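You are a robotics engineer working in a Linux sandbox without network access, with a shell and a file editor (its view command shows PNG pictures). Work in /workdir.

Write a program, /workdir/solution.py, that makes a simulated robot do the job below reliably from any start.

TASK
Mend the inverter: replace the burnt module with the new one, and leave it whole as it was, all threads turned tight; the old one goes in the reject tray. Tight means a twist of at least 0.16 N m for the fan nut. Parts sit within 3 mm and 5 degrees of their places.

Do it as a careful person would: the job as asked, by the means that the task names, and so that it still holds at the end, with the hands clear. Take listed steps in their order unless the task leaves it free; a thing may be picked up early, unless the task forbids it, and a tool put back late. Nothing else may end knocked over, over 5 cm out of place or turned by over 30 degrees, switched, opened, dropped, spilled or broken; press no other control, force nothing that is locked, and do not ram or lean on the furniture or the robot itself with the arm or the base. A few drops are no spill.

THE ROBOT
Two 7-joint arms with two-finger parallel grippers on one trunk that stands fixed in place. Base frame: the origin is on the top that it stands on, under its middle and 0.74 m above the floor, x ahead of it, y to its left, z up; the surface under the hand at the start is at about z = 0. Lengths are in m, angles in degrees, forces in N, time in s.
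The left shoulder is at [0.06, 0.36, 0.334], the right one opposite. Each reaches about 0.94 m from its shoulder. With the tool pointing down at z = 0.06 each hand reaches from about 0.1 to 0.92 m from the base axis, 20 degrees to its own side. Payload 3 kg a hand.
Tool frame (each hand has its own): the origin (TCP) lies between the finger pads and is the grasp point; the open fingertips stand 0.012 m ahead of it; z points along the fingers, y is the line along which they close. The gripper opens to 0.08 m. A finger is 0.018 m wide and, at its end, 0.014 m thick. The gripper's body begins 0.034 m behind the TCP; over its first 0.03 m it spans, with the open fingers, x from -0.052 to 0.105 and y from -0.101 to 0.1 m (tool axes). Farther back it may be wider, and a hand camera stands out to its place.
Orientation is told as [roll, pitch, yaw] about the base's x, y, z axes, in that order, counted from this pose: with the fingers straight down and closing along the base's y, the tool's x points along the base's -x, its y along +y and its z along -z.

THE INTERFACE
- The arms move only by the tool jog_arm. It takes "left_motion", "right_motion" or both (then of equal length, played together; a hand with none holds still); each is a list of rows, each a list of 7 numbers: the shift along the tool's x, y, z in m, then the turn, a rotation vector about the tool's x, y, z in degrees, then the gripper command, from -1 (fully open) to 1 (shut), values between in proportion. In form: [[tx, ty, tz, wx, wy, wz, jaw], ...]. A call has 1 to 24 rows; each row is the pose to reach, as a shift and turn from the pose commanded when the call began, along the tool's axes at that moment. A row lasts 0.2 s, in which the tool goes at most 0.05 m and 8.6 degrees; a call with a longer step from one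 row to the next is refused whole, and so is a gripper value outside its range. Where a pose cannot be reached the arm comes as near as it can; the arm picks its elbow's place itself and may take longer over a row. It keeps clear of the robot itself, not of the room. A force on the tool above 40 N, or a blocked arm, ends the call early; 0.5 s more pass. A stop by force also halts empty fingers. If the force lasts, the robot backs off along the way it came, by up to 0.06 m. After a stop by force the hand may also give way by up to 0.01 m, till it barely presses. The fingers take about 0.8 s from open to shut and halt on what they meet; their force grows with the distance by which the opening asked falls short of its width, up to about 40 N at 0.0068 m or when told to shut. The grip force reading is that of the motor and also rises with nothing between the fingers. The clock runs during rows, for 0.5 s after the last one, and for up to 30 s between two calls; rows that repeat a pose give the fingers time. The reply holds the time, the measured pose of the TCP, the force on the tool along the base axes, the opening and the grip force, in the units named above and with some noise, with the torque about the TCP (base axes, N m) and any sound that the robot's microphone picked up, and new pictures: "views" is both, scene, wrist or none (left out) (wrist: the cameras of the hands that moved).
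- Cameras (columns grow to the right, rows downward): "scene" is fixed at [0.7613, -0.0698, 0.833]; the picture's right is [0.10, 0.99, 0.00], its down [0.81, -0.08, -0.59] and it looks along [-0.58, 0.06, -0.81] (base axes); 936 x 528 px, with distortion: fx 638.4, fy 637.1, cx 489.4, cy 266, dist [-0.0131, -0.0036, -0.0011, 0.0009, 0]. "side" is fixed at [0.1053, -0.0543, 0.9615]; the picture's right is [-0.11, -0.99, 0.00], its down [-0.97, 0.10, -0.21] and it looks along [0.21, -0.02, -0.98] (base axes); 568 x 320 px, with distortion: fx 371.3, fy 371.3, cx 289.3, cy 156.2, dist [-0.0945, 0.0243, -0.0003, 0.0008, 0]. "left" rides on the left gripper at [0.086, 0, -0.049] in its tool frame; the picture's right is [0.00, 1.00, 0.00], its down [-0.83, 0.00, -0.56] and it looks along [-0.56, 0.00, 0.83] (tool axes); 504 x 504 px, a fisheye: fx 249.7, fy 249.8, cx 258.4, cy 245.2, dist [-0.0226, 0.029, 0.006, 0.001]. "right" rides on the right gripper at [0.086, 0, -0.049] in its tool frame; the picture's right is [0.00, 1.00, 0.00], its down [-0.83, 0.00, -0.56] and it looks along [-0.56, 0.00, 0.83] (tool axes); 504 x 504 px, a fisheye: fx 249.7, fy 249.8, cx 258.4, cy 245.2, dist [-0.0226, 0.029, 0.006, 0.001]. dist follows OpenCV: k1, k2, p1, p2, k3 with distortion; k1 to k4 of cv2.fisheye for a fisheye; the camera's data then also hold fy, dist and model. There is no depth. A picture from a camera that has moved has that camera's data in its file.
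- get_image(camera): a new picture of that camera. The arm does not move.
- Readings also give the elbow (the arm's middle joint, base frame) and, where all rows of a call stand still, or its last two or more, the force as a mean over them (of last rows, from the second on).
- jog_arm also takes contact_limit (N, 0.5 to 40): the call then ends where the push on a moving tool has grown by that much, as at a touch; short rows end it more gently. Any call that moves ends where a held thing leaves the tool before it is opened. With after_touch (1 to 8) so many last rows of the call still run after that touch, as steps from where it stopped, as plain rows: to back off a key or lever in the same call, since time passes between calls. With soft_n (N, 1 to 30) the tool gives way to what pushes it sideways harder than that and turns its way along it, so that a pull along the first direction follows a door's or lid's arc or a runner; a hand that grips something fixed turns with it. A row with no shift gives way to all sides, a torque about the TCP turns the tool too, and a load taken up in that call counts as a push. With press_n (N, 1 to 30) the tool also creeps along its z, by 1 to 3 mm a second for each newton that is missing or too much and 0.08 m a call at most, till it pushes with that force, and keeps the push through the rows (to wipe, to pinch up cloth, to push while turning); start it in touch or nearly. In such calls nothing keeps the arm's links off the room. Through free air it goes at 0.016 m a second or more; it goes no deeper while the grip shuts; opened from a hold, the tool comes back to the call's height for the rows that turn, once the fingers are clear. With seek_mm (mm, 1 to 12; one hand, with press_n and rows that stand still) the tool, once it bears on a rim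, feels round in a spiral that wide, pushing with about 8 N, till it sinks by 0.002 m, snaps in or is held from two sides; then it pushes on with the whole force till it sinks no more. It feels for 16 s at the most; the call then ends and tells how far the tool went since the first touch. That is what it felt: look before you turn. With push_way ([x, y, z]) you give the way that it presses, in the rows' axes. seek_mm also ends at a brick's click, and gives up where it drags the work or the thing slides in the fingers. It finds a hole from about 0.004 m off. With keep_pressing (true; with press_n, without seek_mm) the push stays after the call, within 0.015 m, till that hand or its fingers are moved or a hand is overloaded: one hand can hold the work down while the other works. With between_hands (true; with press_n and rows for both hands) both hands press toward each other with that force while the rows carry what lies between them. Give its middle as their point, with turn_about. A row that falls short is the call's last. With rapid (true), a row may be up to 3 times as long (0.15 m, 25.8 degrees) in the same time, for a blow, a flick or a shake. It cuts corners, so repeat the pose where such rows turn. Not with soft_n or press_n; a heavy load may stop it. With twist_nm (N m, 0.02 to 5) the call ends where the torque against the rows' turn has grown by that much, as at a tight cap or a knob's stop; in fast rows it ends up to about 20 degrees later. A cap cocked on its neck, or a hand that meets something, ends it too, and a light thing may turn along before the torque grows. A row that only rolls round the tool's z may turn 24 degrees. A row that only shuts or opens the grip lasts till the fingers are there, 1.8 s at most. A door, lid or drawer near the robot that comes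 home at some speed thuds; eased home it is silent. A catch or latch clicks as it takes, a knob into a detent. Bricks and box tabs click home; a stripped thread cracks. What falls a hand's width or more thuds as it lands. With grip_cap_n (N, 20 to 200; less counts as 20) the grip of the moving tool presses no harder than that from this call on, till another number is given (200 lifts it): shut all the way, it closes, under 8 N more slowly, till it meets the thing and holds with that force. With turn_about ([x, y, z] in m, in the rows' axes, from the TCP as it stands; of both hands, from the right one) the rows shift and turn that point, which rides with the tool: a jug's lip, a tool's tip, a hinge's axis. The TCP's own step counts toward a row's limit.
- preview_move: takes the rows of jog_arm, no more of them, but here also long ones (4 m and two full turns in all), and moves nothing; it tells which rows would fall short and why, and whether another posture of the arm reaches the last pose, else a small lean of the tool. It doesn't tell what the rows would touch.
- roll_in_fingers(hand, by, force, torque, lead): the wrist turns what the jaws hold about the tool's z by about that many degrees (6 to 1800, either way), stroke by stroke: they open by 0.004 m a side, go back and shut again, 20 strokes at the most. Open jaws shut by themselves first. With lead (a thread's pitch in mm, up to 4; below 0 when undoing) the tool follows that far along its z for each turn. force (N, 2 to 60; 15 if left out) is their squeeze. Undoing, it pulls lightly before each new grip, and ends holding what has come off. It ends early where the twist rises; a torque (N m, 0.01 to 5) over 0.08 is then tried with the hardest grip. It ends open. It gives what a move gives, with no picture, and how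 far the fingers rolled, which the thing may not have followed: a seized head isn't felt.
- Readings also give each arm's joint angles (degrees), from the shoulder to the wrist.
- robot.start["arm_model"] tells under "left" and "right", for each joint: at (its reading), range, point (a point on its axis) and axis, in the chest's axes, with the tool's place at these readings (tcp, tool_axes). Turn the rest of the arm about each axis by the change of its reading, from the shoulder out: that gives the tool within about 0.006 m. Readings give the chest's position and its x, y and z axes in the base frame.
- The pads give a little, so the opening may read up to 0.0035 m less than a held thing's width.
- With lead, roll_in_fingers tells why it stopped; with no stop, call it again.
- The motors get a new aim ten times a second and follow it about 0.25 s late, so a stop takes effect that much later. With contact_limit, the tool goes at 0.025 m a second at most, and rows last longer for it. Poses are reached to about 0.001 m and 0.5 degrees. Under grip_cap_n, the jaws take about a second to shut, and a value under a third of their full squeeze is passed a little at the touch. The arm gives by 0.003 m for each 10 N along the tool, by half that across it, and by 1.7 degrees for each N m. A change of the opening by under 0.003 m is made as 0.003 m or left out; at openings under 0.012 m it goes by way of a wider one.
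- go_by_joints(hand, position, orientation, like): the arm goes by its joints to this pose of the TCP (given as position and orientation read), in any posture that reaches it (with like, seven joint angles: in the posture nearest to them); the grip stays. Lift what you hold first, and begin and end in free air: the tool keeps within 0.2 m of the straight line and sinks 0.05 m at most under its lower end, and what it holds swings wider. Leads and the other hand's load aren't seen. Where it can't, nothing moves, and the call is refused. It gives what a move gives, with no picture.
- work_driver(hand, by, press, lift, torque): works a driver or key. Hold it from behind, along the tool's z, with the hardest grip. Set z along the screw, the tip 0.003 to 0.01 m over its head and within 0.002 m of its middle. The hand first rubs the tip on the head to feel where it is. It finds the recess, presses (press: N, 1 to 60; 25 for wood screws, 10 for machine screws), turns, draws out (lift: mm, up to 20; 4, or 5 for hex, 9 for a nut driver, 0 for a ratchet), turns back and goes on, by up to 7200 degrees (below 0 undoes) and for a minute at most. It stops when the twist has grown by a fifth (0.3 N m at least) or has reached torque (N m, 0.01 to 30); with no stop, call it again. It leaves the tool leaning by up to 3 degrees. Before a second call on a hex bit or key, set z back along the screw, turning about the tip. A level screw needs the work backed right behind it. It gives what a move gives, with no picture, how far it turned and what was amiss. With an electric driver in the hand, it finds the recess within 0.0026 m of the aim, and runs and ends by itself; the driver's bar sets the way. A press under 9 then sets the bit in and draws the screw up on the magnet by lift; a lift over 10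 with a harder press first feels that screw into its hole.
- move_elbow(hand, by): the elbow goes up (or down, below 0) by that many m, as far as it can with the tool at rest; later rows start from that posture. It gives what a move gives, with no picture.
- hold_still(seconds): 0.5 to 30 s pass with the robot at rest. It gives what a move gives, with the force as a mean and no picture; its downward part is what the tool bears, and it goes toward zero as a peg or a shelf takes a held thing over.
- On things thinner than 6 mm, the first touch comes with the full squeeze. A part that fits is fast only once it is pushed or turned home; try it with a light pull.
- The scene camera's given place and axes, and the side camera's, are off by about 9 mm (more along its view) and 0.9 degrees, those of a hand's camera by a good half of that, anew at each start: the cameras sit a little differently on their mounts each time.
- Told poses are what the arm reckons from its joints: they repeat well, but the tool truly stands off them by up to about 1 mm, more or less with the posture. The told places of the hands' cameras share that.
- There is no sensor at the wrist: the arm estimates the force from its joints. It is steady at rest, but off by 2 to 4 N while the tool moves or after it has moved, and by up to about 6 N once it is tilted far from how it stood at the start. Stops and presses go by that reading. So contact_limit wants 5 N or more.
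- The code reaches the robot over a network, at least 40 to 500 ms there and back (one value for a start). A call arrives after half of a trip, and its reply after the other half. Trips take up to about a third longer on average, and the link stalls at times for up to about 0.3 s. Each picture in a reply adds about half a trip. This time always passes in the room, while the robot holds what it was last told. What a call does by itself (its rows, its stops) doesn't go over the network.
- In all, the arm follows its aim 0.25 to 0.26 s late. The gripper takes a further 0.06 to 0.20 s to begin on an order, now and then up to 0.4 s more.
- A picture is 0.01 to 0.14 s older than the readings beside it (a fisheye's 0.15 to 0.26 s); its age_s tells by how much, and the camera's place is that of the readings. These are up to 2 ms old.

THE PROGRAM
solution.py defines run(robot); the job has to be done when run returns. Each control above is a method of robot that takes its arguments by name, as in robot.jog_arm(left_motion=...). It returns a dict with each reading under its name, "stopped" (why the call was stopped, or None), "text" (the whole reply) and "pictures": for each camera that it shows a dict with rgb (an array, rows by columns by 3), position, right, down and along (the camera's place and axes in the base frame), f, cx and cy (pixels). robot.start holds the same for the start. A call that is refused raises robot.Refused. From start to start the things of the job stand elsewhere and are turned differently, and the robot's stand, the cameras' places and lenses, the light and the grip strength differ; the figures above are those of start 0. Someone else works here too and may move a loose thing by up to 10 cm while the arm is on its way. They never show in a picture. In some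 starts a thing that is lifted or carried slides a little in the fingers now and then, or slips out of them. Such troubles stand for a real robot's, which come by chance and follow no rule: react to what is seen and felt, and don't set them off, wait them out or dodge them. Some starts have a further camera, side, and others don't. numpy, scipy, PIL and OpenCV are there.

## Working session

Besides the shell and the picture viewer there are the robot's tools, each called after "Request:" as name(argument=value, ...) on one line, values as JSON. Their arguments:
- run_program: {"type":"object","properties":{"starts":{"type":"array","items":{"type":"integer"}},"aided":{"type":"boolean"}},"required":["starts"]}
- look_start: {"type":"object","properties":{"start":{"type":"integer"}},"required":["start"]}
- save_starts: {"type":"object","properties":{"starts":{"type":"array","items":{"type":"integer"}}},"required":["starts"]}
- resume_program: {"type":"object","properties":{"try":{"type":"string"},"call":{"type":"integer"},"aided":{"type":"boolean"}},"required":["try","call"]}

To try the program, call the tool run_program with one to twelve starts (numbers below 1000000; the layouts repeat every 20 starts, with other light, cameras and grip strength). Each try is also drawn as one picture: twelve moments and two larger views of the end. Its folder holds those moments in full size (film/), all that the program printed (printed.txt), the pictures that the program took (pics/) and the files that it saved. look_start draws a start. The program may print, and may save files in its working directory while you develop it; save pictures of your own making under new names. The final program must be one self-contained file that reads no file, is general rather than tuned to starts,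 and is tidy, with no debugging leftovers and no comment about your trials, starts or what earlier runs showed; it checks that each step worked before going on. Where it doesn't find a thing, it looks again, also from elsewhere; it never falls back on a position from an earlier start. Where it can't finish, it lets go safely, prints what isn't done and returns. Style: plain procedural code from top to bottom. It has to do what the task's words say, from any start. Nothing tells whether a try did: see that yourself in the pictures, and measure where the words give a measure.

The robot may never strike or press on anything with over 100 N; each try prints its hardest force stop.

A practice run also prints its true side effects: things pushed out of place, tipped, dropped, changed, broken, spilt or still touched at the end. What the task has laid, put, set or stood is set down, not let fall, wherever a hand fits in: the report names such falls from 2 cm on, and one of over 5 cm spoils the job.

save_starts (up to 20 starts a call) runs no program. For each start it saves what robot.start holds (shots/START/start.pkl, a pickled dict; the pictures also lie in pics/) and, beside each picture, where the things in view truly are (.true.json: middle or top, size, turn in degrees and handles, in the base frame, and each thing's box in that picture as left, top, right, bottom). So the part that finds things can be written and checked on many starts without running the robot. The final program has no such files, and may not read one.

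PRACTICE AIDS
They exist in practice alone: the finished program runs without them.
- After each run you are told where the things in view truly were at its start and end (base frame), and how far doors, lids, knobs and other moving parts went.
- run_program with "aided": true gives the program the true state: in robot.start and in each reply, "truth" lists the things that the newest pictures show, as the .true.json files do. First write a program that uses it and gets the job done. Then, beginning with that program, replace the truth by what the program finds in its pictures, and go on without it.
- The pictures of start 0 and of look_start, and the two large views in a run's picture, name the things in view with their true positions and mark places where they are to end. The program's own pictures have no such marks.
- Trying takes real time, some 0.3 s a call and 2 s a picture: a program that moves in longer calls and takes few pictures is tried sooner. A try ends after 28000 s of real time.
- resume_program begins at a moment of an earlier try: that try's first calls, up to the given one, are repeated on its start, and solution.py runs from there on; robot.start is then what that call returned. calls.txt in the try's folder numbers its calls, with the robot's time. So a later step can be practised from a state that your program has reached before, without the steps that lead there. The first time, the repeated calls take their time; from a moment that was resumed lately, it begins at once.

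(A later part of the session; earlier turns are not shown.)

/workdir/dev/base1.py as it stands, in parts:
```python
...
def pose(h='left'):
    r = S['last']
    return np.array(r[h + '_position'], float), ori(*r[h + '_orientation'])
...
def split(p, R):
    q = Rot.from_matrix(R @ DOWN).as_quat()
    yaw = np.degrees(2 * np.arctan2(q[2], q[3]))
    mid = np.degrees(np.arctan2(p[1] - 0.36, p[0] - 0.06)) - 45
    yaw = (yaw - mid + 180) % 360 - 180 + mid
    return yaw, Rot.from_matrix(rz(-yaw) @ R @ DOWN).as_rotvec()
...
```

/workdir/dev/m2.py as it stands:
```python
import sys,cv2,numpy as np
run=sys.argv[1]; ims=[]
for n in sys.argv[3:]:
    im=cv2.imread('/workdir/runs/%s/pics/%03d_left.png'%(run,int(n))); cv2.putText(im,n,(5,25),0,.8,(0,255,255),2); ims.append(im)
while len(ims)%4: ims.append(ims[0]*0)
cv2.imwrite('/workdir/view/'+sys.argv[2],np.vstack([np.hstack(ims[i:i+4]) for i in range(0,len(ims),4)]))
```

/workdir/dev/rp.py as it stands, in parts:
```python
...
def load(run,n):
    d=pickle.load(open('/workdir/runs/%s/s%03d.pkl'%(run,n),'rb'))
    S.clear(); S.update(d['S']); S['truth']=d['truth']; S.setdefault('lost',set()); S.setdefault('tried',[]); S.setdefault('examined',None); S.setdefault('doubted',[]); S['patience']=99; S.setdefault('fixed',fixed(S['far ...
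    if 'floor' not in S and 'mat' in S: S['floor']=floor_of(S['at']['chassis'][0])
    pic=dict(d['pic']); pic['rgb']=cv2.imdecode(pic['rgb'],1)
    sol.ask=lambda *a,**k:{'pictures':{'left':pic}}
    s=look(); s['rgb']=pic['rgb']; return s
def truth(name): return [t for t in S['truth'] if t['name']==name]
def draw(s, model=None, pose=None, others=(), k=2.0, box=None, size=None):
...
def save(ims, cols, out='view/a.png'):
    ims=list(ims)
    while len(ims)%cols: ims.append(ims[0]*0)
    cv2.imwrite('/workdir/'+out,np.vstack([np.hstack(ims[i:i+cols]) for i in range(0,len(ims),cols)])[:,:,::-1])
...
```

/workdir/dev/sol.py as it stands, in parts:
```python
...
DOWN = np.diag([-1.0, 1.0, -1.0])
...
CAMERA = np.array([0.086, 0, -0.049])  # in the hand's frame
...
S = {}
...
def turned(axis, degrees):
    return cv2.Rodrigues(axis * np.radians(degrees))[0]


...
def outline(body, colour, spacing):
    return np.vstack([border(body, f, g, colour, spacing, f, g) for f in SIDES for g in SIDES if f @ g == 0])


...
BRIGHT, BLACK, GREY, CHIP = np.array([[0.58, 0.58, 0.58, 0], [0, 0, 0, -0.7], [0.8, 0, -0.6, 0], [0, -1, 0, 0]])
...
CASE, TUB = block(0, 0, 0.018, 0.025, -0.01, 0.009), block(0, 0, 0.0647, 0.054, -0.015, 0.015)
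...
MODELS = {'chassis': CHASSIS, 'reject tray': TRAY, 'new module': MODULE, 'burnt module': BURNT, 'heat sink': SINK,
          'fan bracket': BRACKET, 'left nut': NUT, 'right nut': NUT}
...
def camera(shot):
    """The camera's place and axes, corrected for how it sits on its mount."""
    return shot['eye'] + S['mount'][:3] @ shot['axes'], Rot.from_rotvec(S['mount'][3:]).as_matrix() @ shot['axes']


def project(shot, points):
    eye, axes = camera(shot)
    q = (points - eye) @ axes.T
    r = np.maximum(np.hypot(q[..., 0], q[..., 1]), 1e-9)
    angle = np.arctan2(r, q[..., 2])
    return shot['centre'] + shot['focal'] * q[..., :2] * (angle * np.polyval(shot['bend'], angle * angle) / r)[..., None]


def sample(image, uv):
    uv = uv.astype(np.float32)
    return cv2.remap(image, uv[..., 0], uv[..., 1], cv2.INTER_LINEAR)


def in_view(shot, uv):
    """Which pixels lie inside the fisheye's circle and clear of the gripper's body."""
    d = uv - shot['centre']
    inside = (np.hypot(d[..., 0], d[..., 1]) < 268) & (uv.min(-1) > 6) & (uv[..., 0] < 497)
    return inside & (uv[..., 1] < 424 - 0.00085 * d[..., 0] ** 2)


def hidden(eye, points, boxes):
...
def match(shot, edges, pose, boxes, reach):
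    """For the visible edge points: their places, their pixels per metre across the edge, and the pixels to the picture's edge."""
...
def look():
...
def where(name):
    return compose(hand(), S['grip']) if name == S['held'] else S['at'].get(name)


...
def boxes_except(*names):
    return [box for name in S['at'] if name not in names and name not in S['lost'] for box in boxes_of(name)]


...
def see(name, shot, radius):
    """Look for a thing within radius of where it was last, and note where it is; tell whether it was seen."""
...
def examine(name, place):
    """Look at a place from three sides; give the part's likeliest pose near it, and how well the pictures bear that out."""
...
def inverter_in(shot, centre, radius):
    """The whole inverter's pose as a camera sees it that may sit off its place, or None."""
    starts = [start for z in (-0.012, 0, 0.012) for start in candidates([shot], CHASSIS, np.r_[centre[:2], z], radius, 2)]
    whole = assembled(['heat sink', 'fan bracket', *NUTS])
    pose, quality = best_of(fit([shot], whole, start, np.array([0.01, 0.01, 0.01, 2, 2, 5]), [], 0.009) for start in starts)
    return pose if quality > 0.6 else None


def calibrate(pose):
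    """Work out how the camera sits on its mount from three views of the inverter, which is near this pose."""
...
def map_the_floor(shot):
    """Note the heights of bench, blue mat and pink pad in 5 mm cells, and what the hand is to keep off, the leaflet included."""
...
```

```bash
cd /workdir/dev; cat > rq.py <<'E'
# offline loading from a clean run's pics
from rp import *
import json
TOOL=Rot.from_matrix([[0,1,0],[-.829,0,-.559],[-.559,0,.829]]).as_matrix()
def loadpic(run,n,w=0.014):
    p=json.load(open('/workdir/runs/%s/pics/%03d_left.json'%(run,n))); p['rgb']=cv2.imread('/workdir/runs/%s/pics/%03d_left.png'%(run,n))[:,:,::-1].copy()
    A=Rot.from_matrix([p['right'],p['down'],p['along']]).as_matrix(); R=A.T@TOOL
    S['reading']={'left_position':(np.array(p['position'])-R@CAMERA).tolist(),'left_orientation':Rot.from_matrix(R@DOWN).as_euler('xyz',degrees=True).tolist(),'left_gripper_width':w,'left_joint angles':[0]*7}
    sol.ask=lambda *a,**k:{'pictures':{'left':p}}
    s=look(); s['rgb']=p['rgb']; return s
def setup(run,first,cal):
    S.clear(); S.update(opening=0.08, held=None, grip=None, handled=set(), tried=[], at={}, fitted=set(), strokes={}, spots={}, blocked=[], lost=set(), examined=None, doubted=[], patience=24, mount=np.zeros(6))
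    s=loadpic(run,first,.08); pose=inverter_in(s,np.array([.3,0]),.25)
    it=iter([loadpic(run,n,.08) for n in cal]); sol.look_from=lambda v:next(it); calibrate(pose); map_the_floor(s); return s
E
cat > t35.py <<'E'
from rq import *
run='030_start49'; setup(run,6,(9,13,16)); print(S['mount'],S['at'])
P=lambda x,y,z,yaw:(np.array([x,y,z]),turned(Z,yaw+90))
S['at'].update({'heat sink':P(.36,.24,.023,-90),'fan bracket':P(.4,-.12,.017,-135),'new module':P(.265,-.098,.022,141),'left nut':P(.21,.05,.015,0),'right nut':P(.21,-.02,.015,0),'reject tray':P(.287,-.27,.023,-90)})
S['at']['burnt module']=np.array([.39,.33,.12]),turned(X,30); S['lost']={'burnt module'}
pickle.dump(dict(S),open('/workdir/dev/S49.pkl','wb'))
E
python t35.py
cat > t36.py <<'E'
from rq import *
sol.straighten=lambda:None
run='030_start49'; name='burnt module'; ims=[]
exec(sys.argv[1] if len(sys.argv)>1 else '')
for ns,place in (((304,307,310),(.39,.33)),((304,307,310),(.37,.36)),((274,277,280),(.39,.41)),((233,237,240),(.23,-.06)),((226,230,233),(.25,-.03))):
    S.clear(); S.update(pickle.load(open('/workdir/dev/S49.pkl','rb')))
    shots=[loadpic(run,n) for n in ns]; it=iter(shots); sol.look_from=lambda v:next(it)
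    t0=time.time(); Q.clear(); pose,sup=examine(name,np.array(place))
    print(ns,pose and (pose[0]*1e3).round(),pose and pose[1][2].round(2),sup,max(Q),'%.0fs'%(time.time()-t0),flush=True)
    if pose: ims+=[draw(s,MODELS[name],pose,boxes_except(name),size=120,k=3) for s in shots]
save(ims,3)
E
python t36.py
```

```text
[ 0.00058069 -0.00084227 -0.00225615  0.00112848  0.00152696  0.00197392] {'chassis': (array([0.30441095, 0.04515679, 0.        ]), array([[ 0.99999775,  0.00212004,  0.        ],
       [-0.00212004,  0.99999775,  0.        ],
       [ 0.        ,  0.        ,  1.        ]]))}
(304, 307, 310) [390. 332.  26.] [-1.   -0.   -0.02] 62.0 0.71 16s
(304, 307, 310) [390. 332.  26.] [-1.   -0.   -0.02] 63.0 0.72 17s
(274, 277, 280) [383. 416.  27.] [-1.   -0.01 -0.02] 73.0 0.87 17s
(233, 237, 240) [223. -60.  26.] [ 0.31 -0.12 -0.94] 62.0 1.0 16s
(226, 230, 233) [223. -60.  25.] [ 0.3  -0.12 -0.95] 66.0 1.0 19s
```

View /workdir/view/a.png

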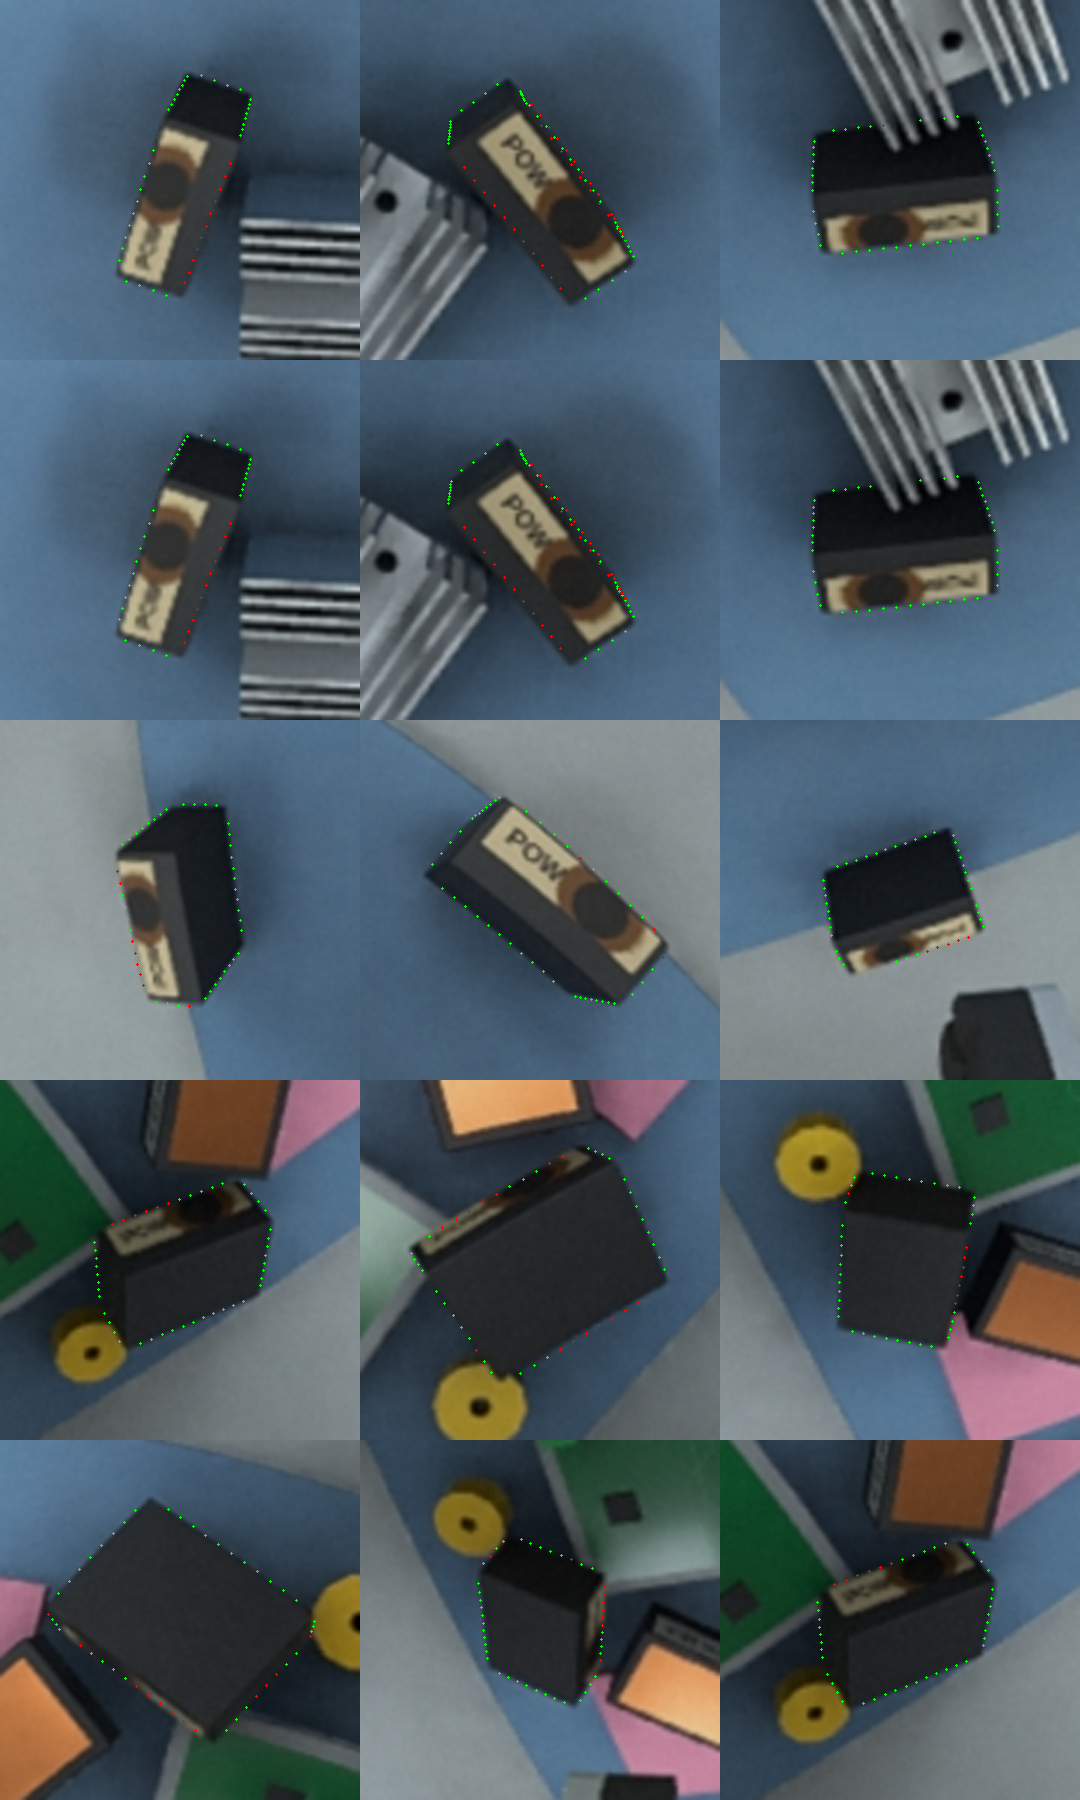

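```bash
cd /workdir; python dev/m2.py 030_start49 b.png 324 327 330 336 339 342 347 349 359 364 367 371; python - <<'E'
import json,glob,numpy as np
from scipy.spatial.transform import Rotation as Rot
TOOL=Rot.from_matrix([[0,1,0],[-.829,0,-.559],[-.559,0,.829]]).as_matrix()
for f in sorted(glob.glob('/workdir/runs/030_start49/pics/*_left.json'))[33:110]:
    p=json.load(open(f)); R=np.array([p['right'],p['down'],p['along']]).T@TOOL
    print(f[-13:-10],np.round((p['position']-R@[.086,0,-.049])*1e3).astype(int),end=' | ')
E
```

```text
263 [380 409 141] | 271 [382 393 139] | 274 [395 297 160] | 277 [395 298 160] | 280 [395 298 160] | 283 [383 437 140] | 286 [384 436  66] | 298 [374 262 140] | 304 [395 297 161] | 307 [395 296 160] | 310 [395 297 160] | 314 [294  39 160] | 317 [296  38 160] | 320 [295  38 160] | 324 [385 260 161] | 327 [386 260 160] | 330 [386 260 160] | 336 [295  38 160] | 339 [296  39 160] | 342 [295  39 160] | 347 [282  45 139] | 349 [283  45  64] | 359 [287  45 141] | 364 [303  46 160] | 367 [304  46 160] | 371 [303  46 160] | 374 [200  46 160] | 377 [201  45 160] | 380 [200  46 160] | 383 [304  46 160] | 386 [302  45 160] | 389 [302  45 160] | 392 [303 -74 160] | 395 [304 -74 161] | 399 [304 -74 160] | 402 [304  46 160] | 405 [304  46 160] | 408 [303  46 160] | 411 [326 148 161] | 414 [326 148 160] | 417 [326 148 160] | 420 [304  46 161] | 423 [304  46 160] | 427 [303  47 160] | 430 [400  46 160] | 433 [401  45 160] | 436 [401  46 160] | 439 [200 -74 161] | 442 [201 -74 160] | 446 [200 -74 160] | 449 [302  44 160] | 452 [302  43 160] | 455 [303  44 161] | 458 [259  85 161] | 461 [260  84 160] | 464 [259  84 160] | 468 [302  46 160] | 471 [303  46 160] | 474 [302  47 160] | 477 [401 -74 161] | 480 [400 -75 160] | 483 [400 -74 160] | 488 [304  47 161]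 | 491 [304  45 160] | 494 [304  46 160] | 497 [283  47 140] | 500 [283  47  64] | 507 [287  47 140] | 512 [304  47 160] | 515 [303  46 160] | 518 [304  46 160] | 521 [201  46 160] | 524 [201  46 160] | 527 [200  47 160] | 531 [304  45 160] | 534 [303  45 160] | 537 [303  45 160] | 
```

View /workdir/view/b.png

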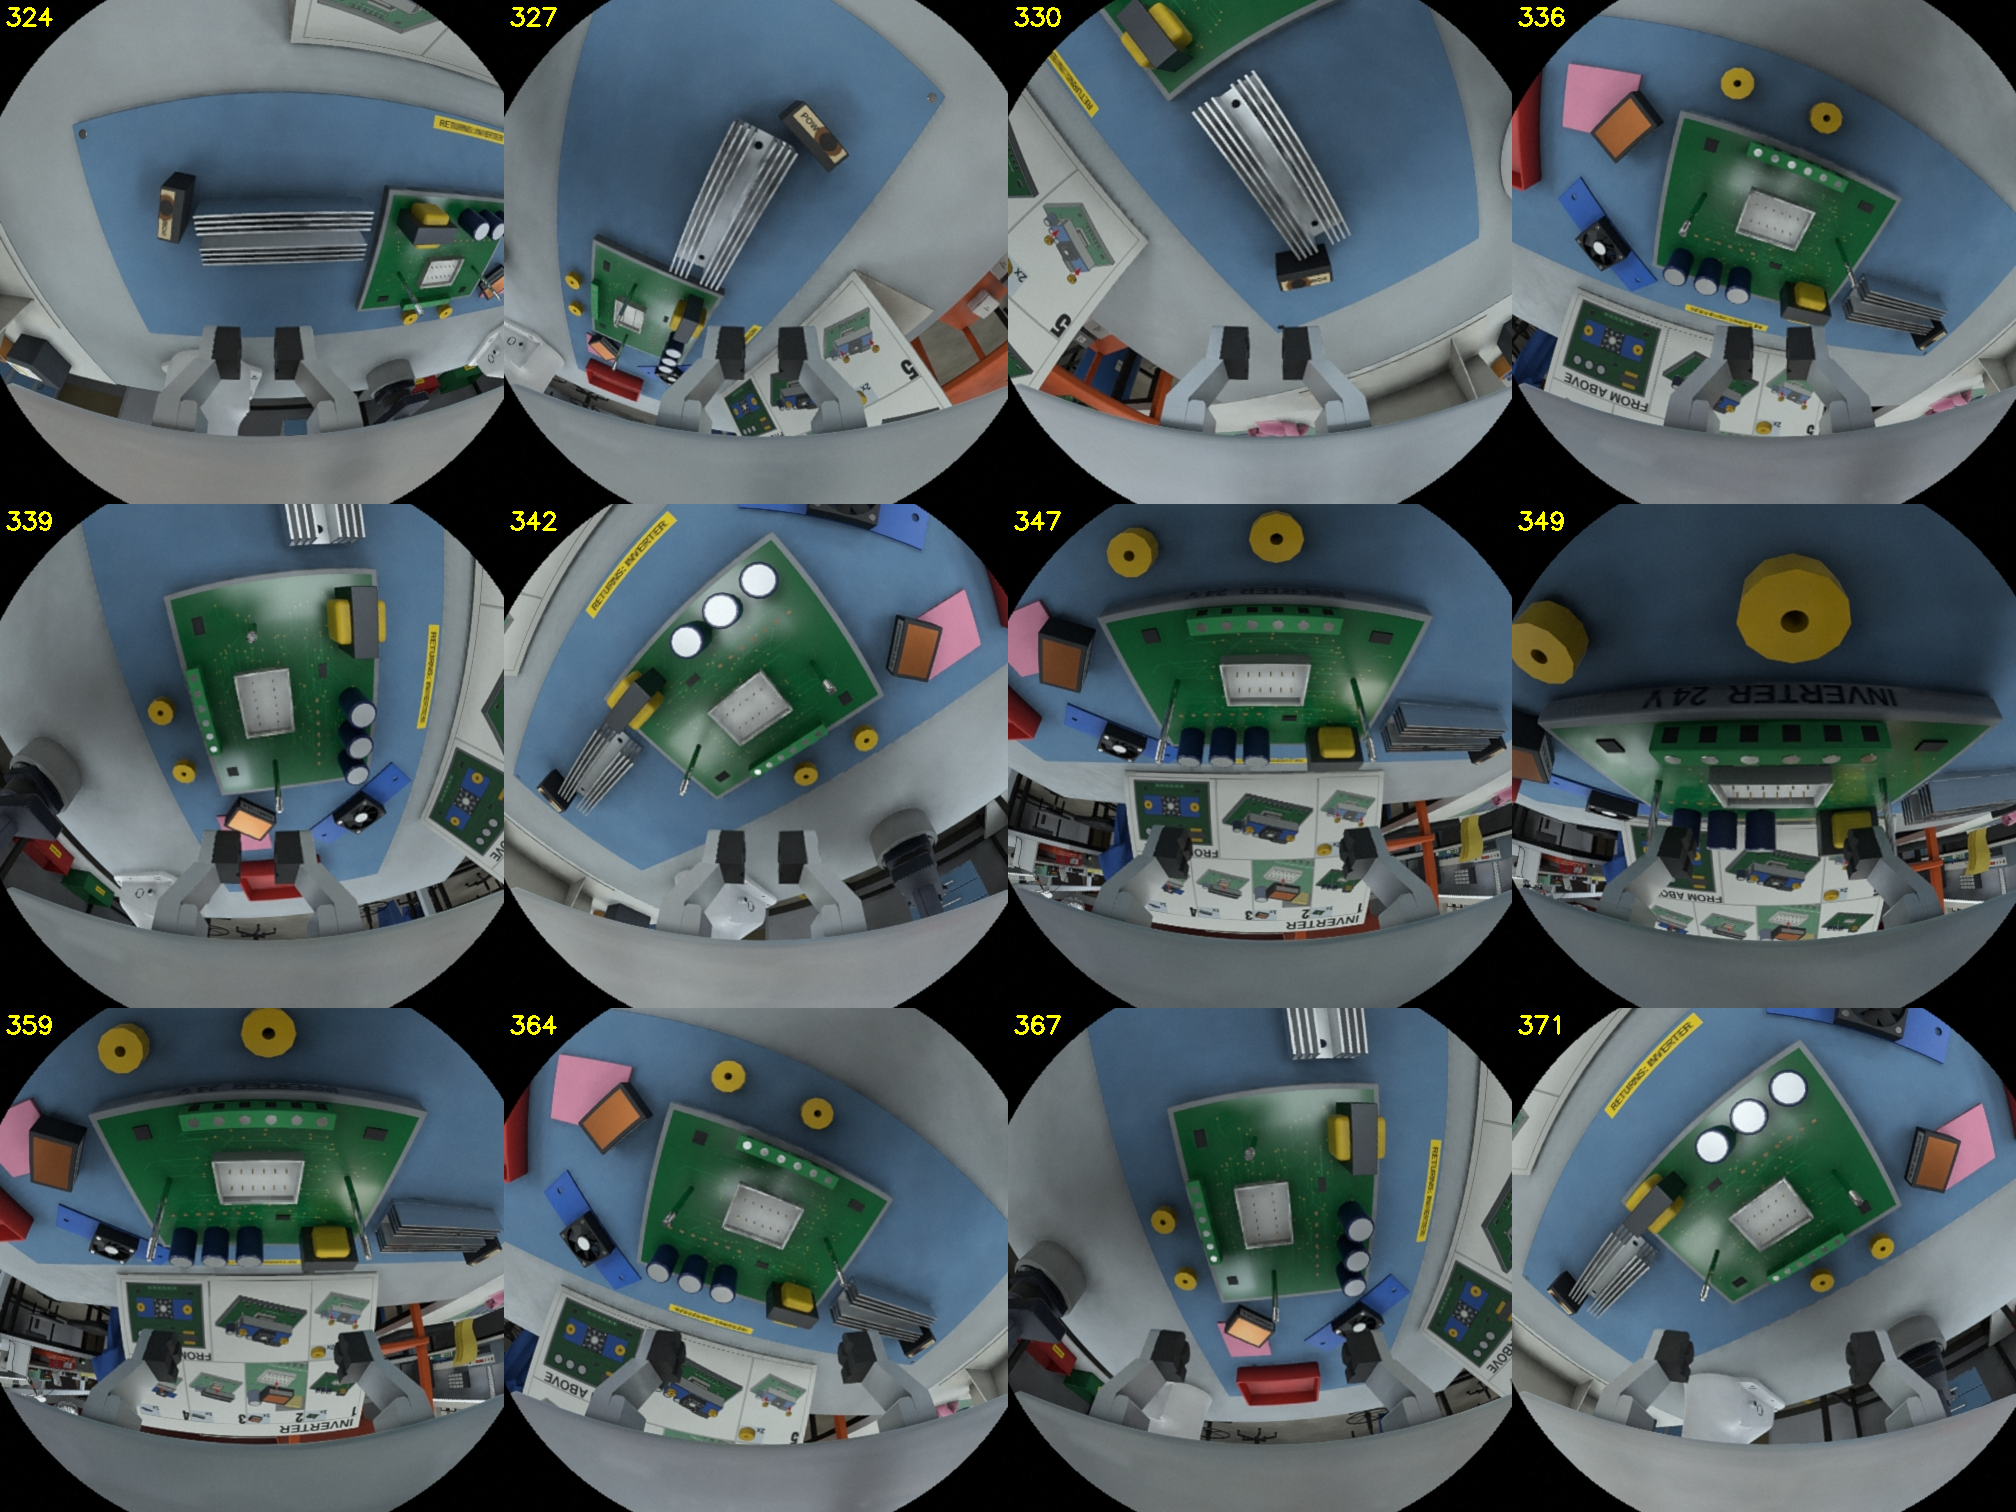

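```bash
cd /workdir/dev; cat > t36.py <<'E'
from rq import *
sol.straighten=lambda:None
run='030_start49'; name='burnt module'; ims=[]
CASES=(((304,307,310),(.385,.38)),((324,327,330),(.385,.26)),((314,317,320),(.294,.039)),((336,339,342),(.295,.039)),((364,367,371),(.303,.046)))
for ns,place in [CASES[int(k)] for k in sys.argv[1]]:
    S.clear(); S.update(pickle.load(open('/workdir/dev/S49.pkl','rb')))
    S['at'][name]=np.r_[place,.125],turned(Z,90)@turned(Y,42)
    shots=[loadpic(run,n) for n in ns]; it=iter(shots); sol.look_from=lambda v:next(it)
    t0=time.time(); Q.clear(); pose,sup=examine(name,np.array(place))
    print(ns,pose and (pose[0]*1e3).round(),pose and pose[1][2].round(2),sup,max(Q),'%.0fs'%(time.time()-t0),flush=True)
    if pose: ims+=[draw(s,MODELS[name],pose,boxes_except(name),size=120,k=3) for s in shots]
if ims: save(ims,3,sys.argv[2])
E
export OMP_NUM_THREADS=1 OPENBLAS_NUM_THREADS=1
(python t36.py 012 view/a.png > /tmp/o1 2>&1 &  python t36.py 34 view/b.png > /tmp/o2 2>&1; wait); cat /tmp/o1 /tmp/o2
```

```text
(304, 307, 310) [390. 332.  26.] [ 1.    0.   -0.02] 62.0 0.71 17s
(324, 327, 330) [359. 194.  26.] [-1.    0.   -0.09] 27.666666666666668 0.79 18s
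(314, 317, 320) [303.  46.  22.] [-0.01  0.02 -1.  ] 36.333333333333336 0.87 11s
(336, 339, 342) [263.  46.  26.] [ 0.64  0.   -0.77] 15.666666666666666 0.58 11s
(364, 367, 371) [368. 106.  44.] [-0.92 -0.05 -0.4 ] 18.666666666666668 0.48 14s
```

View /workdir/view/a.png

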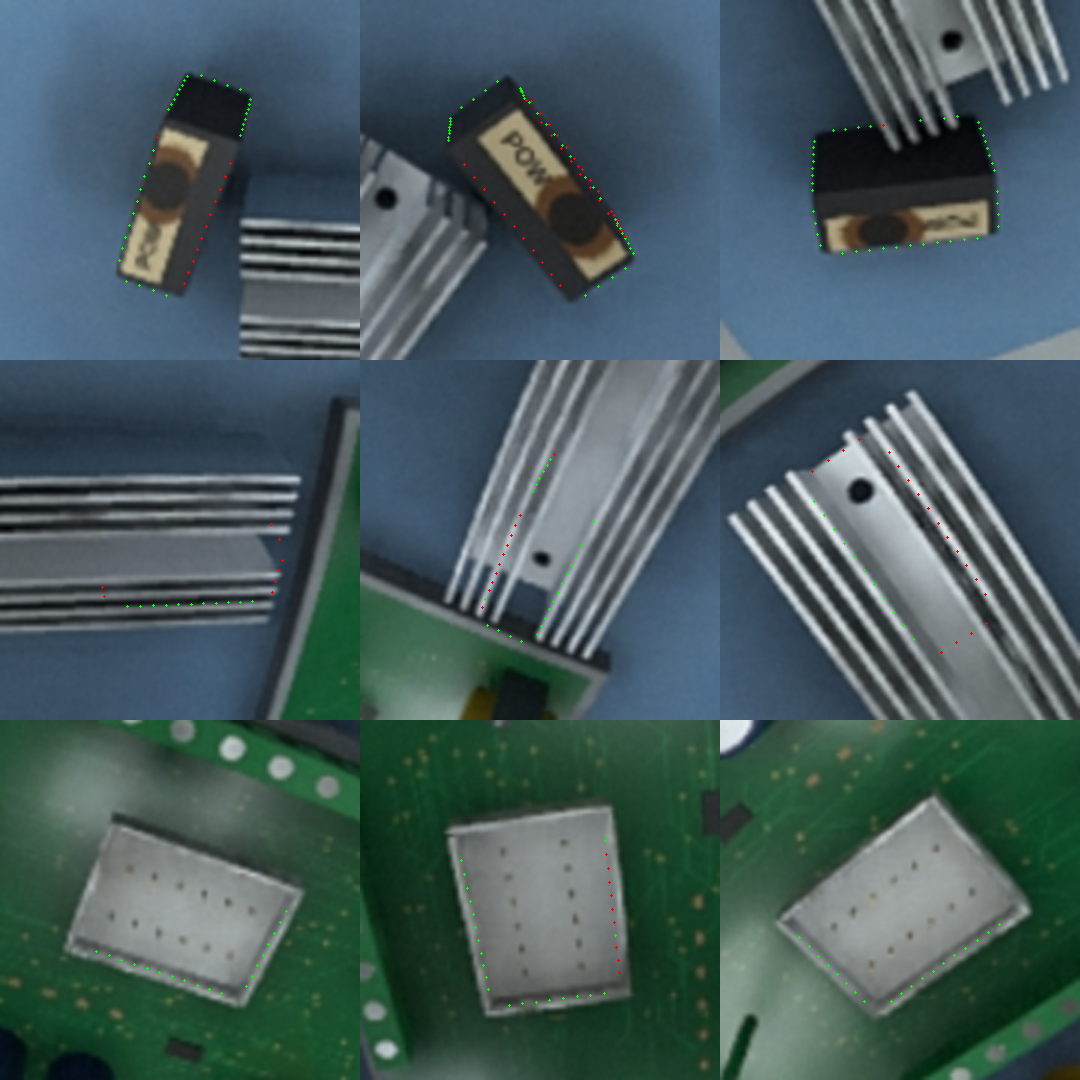

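```bash
cd /workdir; grep -c "examine \['\(new\|burnt\) module" runs/*/log.txt | grep -v ':0' | tr '\n' ' '; echo; du -sh runs; df -h /workdir | tail -1; cat dev/h_drop2.py; grep -h DROPS runs/02[2-6]_start*/solution.py | grep SEED | sort | uniq -c; ls runs | sed 's/_start.*//' | uniq -c | tr '\n' ' '
```

```text
runs/025_start1/log.txt:2 runs/025_start12/log.txt:2 runs/025_start17/log.txt:2 runs/025_start4/log.txt:4 runs/025_start6/log.txt:1 runs/026_start13/log.txt:46 runs/026_start17/log.txt:1 runs/026_start19/log.txt:2 runs/026_start7/log.txt:2 runs/027_start21/log.txt:6 runs/027_start22/log.txt:11 runs/027_start26/log.txt:205 runs/027_start27/log.txt:77 
7.2G	runs
/dev/vda        252G  8.8G   73G  11% /

_jog = jog
_D = {'n': 0, 'rng': None}
_P = {'heat sink': .10, 'fan bracket': .14, 'new module': .16, 'burnt module': .16, 'left nut': .09, 'right nut': .09}
def jog(rows, **options):
    if _D['rng'] is None:
        st = S['robot'].start; _D['rng'] = np.random.default_rng(int(abs(st['left_position'][0] * 1e4 + st['right_position'][1] * 1e5)) + SEED)
    rng = _D['rng']
    if S['held'] and _D['n'] < 4 and np.linalg.norm(rows[-1][:3]) > 0.03 and width() > 0.015 and rng.random() < _P[S['held']] * (1.6 if abs(rows[-1][2]) < .02 else .7):
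        _D['n'] += 1
        _jog(rows[:rng.integers(1, len(rows) + 1)], **options)
        _w('DROP', S['held'], _p(where(S['held']))); print('DROP', S['held'])
        S['reading'] = ask('jog_arm', left_motion=[[0, 0, 0, 0, 0, 0, 1 - min(.08, width() + .008) / .04]] * 2)
        return _jog([[0, 0, 0, 0, 0, 0, 1]])
    return _jog(rows, **options)
      1 002       1 003       2 004       1 005       1 006       1 007       1 008       8 009       1 010       6 011       1 012       1 013       1 014       1 015       1 016       1 017       1 018       1 019       1 020       6 021       1 022       8 023      12 024      12 025      12 026      12 027      12 028      12 029      12 030 
```

```bash
cd /workdir/dev; cat > t37.py <<'E'
# collect module examine cases with their truth (aided runs) or logged result
from rp import *
import re,glob
C=[]
for f in sorted(glob.glob('/workdir/runs/02[3-8]_start*/log.txt')):
    run=f.split('/')[-2]; L=open(f).read().split('\n'); k=0
    for i,l in enumerate(L):
        m=re.match(r">> examine \['((new|burnt) module)', '(.*?)'",l)
        if not m: continue
        j=i; ns=[]
        while j<len(L) and not L[j].startswith(('<< examine','!! examine')):
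            if L[j].startswith('  shot'): ns.append(int(L[j].split()[1]))
            j+=1
        if len(ns)<2 or j>=len(L): continue
        k+=1
        if k>8: break
        load(run,ns[-1]); t=[t for t in truth(m[1]) if 'centre' in t]
        print(len(C),run,m[1],ns,m[3],L[j][11:],t and (t[0]['centre'],t[0]['tilt']))
        C.append((run,ns,m[1],eval(m[3])[:2],t and t[0]['centre']))
pickle.dump(C,open('casesM.pkl','wb'))
E
python t37.py
```

```text
0 025_start1 new module [36, 37, 38] [0.3543, -0.0543] [353.9, -55.2, 35.3] y-0.1 t0.3 | 89.3333 10.9s ([0.354, -0.055, 0.035], 0)
1 025_start1 new module [53, 54, 55] [0.44, 0.0909] [439.8, 91.0, 35.5] y-0.4 t0.4 | 102.0 14.5s ([0.44, 0.091, 0.035], 0)
2 025_start12 new module [32, 33, 34] [0.3543, 0.0456] [353.8, 45.0, 35.2] y-0.6 t0.1 | 88.3333 9.0s ([0.354, 0.045, 0.035], 0)
3 025_start12 new module [45, 46, 47] [0.4498, 0.2787] [449.3, 279.8, 35.6] y0.3 t1.7 | 100.0 11.9s ([0.449, 0.28, 0.035], 0)
4 025_start17 new module [36, 37, 38] [0.2541, -0.0544] [254.3, -55.2, 35.5] y-0.2 t0.4 | 105.3333 12.9s ([0.254, -0.055, 0.035], 0)
5 025_start17 new module [51, 52, 53] [0.3897, 0.0895] [390.8, 87.0, 48.3] y89.3 t13.0 | 91.0 17.1s ([0.39, 0.087, 0.048], 14)
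6 025_start4 new module [33, 34, 35] [0.3037, 0.0467] [303.8, 45.0, 34.9] y-0.2 t0.6 | 100.3333 10.2s ([0.304, 0.045, 0.035], 0)
7 025_start4 new module [42, 43, 44] [0.379, 0.3699] [375.9, 367.6, 51.2] y0.2 t12.7 | 68.0 12.9s ([0.377, 0.367, 0.051], 13)
8 025_start4 new module [55, 56, 57] [0.4392, 0.0496] [439.1, 48.8, 33.4] y89.8 t2.4 | 96.0 16.8s ([0.439, 0.049, 0.034], 1)
9 025_start4 new module [64, 65, 66] [0.4397, 0.1008] [427.0, 100.7, 49.1] y87.7 t12.0 | 90.6667 13.9s ([0.427, 0.101, 0.049], 12)
10 025_start6 new module [29, 30, 31] [0.1741, -0.0782] [174.2, -80.2, 20.5] y73.0 t5.2 | 122.0 11.6s ([0.175, -0.081, 0.02], 6)
11 026_start13 burnt module [26, 27, 28] [0.3387, -0.2407] [319.5, -253.3, 21.7] y18.0 t150.6 | 11.6667 30.7s ([0.319, -0.252, 0.022], 180)
12 026_start13 burnt module [29, 30, 31] [0.38, -0.3] [319.0, -251.4, 21.9] y-106.9 t169.7 | 31.3333 27.1s ([0.319, -0.252, 0.022], 180)
13 026_start13 burnt module [32, 33, 34] [0.319, -0.2514, 0.0219] [320.5, -253.2, 15.9] y150.4 t128.5 | 25.0 19.1s ([0.319, -0.252, 0.022], 180)
14 026_start13 burnt module [35, 36, 37] [0.38, -0.18] [444.1, -115.4, 22.9] y-84.1 t139.4 | 13.0 17.4s ([0.319, -0.252, 0.022], 180)
15 026_start13 burnt module [38, 39, 40] [0.26, -0.3] [318.8, -251.6, 21.0] y143.1 t176.9 | 48.6667 19.1s ([0.319, -0.252, 0.022], 180)
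16 026_start13 burnt module [41, 42, 43] [0.3188, -0.2516, 0.021] [319.1, -252.7, 24.3] y-139.1 t152.0 | 22.3333 14.8s ([0.319, -0.252, 0.022], 180)
17 026_start13 burnt module [44, 45, 46] [0.26, -0.18] [318.1, -252.0, 21.4] y147.5 t156.5 | 36.6667 18.0s ([0.319, -0.252, 0.022], 180)
18 026_start13 burnt module [47, 48, 49] [0.3181, -0.252, 0.0214] [319.4, -252.9, 23.2] y125.9 t157.9 | 30.3333 18.1s ([0.319, -0.252, 0.022], 180)
19 026_start17 burnt module [25, 26, 27] [0.2349, -0.3743] [219.3, -381.8, 21.8] y-49.9 t0.8 | 98.0 30.7s ([0.219, -0.381, 0.022], 0)
20 026_start19 burnt module [32, 33, 34] [0.2547, -0.006] [254.3, -6.0, 36.4] y-178.3 t0.7 | 81.3333 16.8s ([0.254, -0.006, 0.036], 0)
21 026_start19 burnt module [38, 39, 40] [0.2572, -0.1043] [272.2, -117.6, 28.6] y164.1 t22.6 | 100.0 15.7s ([0.272, -0.117, 0.028], 23)
22 026_start7 burnt module [37, 38, 39] [0.3404, -0.2595] [387.9, -220.1, 21.5] y-175.9 t4.9 | 116.0 26.3s ([0.388, -0.22, 0.021], 5)
23 026_start7 burnt module [40, 41, 42] [0.3879, -0.2201, 0.0215] [387.7, -219.8, 21.7] y-175.5 t5.4 | 114.0 20.2s ([0.388, -0.22, 0.021], 5)
24 027_start21 new module [33, 34, 35] [0.369, -0.2104] [368.5, -210.4, 18.4] y135.0 t1.0 | 132.0 46.0s []
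25 027_start21 new module [39, 40, 41] [0.3692, -0.2089] [415.0, -232.8, 26.2] y157.6 t143.8 | 55.0 42.6s []
26 027_start21 new module [42, 43, 44] [0.415, -0.2328, 0.0262] [415.1, -233.1, 26.3] y154.9 t144.0 | 58.0 41.6s []
27 027_start21 new module [49, 50, 51] [0.4599, 0.2299] [459.6, 222.0, 25.8] y90.0 t89.0 | 75.0 41.9s []
28 027_start21 new module [60, 61, 62] [0.3596, -0.2392] [351.7, -239.5, 18.7] y-0.5 t0.2 | 127.0 58.4s []
29 027_start21 new module [74, 75, 76] [0.3523, -0.2398] [352.0, -239.4, 18.9] y-0.4 t0.2 | 129.0 66.3s []
30 027_start22 new module [32, 33, 34] [0.0852, -0.002] [84.6, -1.8, 10.7] y1.5 t1.6 | 138.0 41.6s []
31 027_start22 new module [38, 39, 40] [0.0845, -0.0013] [83.6, -1.1, 10.3] y1.5 t1.6 | 138.0 34.9s []
32 027_start22 new module [44, 45, 46] [0.0845, -0.0024] [83.4, -2.4, 10.3] y1.1 t1.3 | 139.0 34.0s []
33 027_start22 new module [50, 51, 52] [0.0834, -0.0029] [82.7, -2.8, 10.5] y0.5 t1.1 | 141.0 71.6s []
34 027_start22 new module [56, 57, 58] [0.0832, -0.0033] [82.1, -3.1, 10.1] y0.6 t1.2 | 140.0 38.9s []
35 027_start22 new module [62, 63, 64] [0.085, -0.0027] [83.1, -2.1, 10.4] y0.5 t1.3 | 140.0 57.8s []
36 027_start22 new module [68, 69, 70] [0.0831, -0.0023] [82.0, -1.8, 10.7] y0.7 t1.1 | 141.0 43.0s []
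37 027_start22 new module [74, 75, 76] [0.0815, -0.0015] [81.8, -1.5, 10.4] y0.5 t1.1 | 138.0 38.5s []
38 027_start26 burnt module [26, 27, 28] [0.2529, 0.044] [215.4, -25.4, 13.7] y-118.1 t174.7 | 26.3333 44.0s []
39 027_start26 burnt module [29, 30, 31] [0.2154, -0.0254, 0.0137] [253.5, 44.2, 36.3] y0.4 t2.0 | 70.0 42.9s []
40 027_start26 burnt module [33, 34, 35] [0.2535, 0.0442] [215.3, -25.2, 15.0] y-129.3 t172.6 | 25.0 41.9s []
41 027_start26 burnt module [36, 37, 38] [0.2153, -0.0252, 0.015] [253.3, 44.3, 36.7] y-0.1 t2.0 | 54.0 37.8s []
42 027_start26 burnt module [40, 41, 42] [0.2533, 0.0443] [214.7, -25.7, 14.2] y-111.4 t174.8 | 26.3333 39.8s []
43 027_start26 burnt module [43, 44, 45] [0.2147, -0.0257, 0.0142] [253.0, 43.9, 36.9] y-0.2 t1.8 | 46.0 40.2s []
44 027_start26 burnt module [47, 48, 49] [0.253, 0.0439] [214.1, 113.4, 12.1] y-141.2 t177.9 | 24.3333 74.3s []
45 027_start26 burnt module [50, 51, 52] [0.2141, 0.1134, 0.0121] [253.4, 44.5, 37.1] y0.3 t0.9 | 13.0 61.3s []
46 027_start27 new module [29, 30, 31] [0.3533, -0.0066] [325.0, 14.0, 38.3] y0.1 t25.4 | 100.3333 44.2s []
47 027_start27 new module [37, 38, 39] [0.3905, 0.0573] [349.8, 113.2, 25.6] y82.3 t165.0 | 13.3333 38.4s []
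48 027_start27 new module [40, 41, 42] [0.375, 0.06] [358.4, 83.4, 71.1] y88.8 t110.5 | 22.0 39.8s []
49 027_start27 new module [43, 44, 45] [0.495, 0.06] [462.5, 10.3, 103.9] y0.7 t134.7 | 13.3333 42.3s []
50 027_start27 new module [46, 47, 48] [0.375, -0.06] [322.8, -70.1, 19.0] y-90.7 t164.9 | 18.3333 42.0s []
51 027_start27 new module [49, 50, 51] [0.3228, -0.0701, 0.019] [313.2, -10.3, 25.1] y3.5 t135.5 | 16.6667 33.5s []
52 027_start27 new module [52, 53, 54] [0.375, 0.18] [347.6, 229.2, 37.7] y0.1 t151.5 | 39.3333 46.5s []
53 027_start27 new module [55, 56, 57] [0.3476, 0.2292, 0.0377] [353.2, 230.8, 37.3] y0.1 t151.5 | 38.3333 77.1s []
```

```bash
cd /workdir/dev; cat > t38.py <<'E'
from rq import *
import re
core=0.88*outline(CASE,BLACK,0.006)[:,:3]
def stat(shots,pose,others):
    out=[]
    for s in shots:
        pts=pose[0]+core@pose[1].T; uv=project(s,pts); seen=in_view(s,uv)&~hidden(camera(s)[0],pts,others+s['fingers'])
        if seen.sum()<10: out.append((np.nan,np.nan,np.nan)); continue
        v=sample(s['image'],uv[seen][None])[0,:,3]
        out.append((np.percentile(v,30),np.median(v),np.median(s['image'][...,3])))
    return np.array(out)
sol.straighten=lambda:None
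# true poses: every successful see of a module in normal runs
import glob
rows=[]
for f in sorted(glob.glob('/workdir/runs/02[789]_start*/log.txt')):
    run=f.split('/')[-2]; L=open(f).read().split('\n'); k=0
    for i,l in enumerate(L):
        if l.startswith('  shot') and i+1<len(L):
            g=re.match(r'  see ((new|burnt) module) (0\.\d+) True \[(0\.[89]|1\.0)',L[i+1])
            if g and int(l.split()[1])>5 and k<5:
                k+=1; s=load(run,int(l.split()[1]))
                if see(g[1],s,0.016): rows.append(np.r_[stat([s],where(g[1]),boxes_except(g[1],'chassis'))[0],g[2]=='new'])
rows=np.array(rows)
for new in (0,1):
    r=rows[rows[:,3]==new]; print(new,len(r),'p30',np.nanpercentile(r[:,0],[0,50,95,100]).round(),'med',np.nanpercentile(r[:,1],[0,50,95,100]).round(),'ratio30',np.nanpercentile(r[:,0]/r[:,2],[0,50,95,100]).round(2),'img',np.nanpercentile(r[:,2],[0,50,100]).round())
E
python t38.py
```

```text
0 27 p30 [37. 66. 85. 95.] med [41. 70. 89. 98.] ratio30 [0.27 0.41 0.5  0.52] img [116. 161. 241.]
1 78 p30 [ 27.  61. 113. 128.] med [ 33.  82. 157. 178.] ratio30 [0.2  0.41 0.76 0.85] img [ 93. 141. 249.]
```

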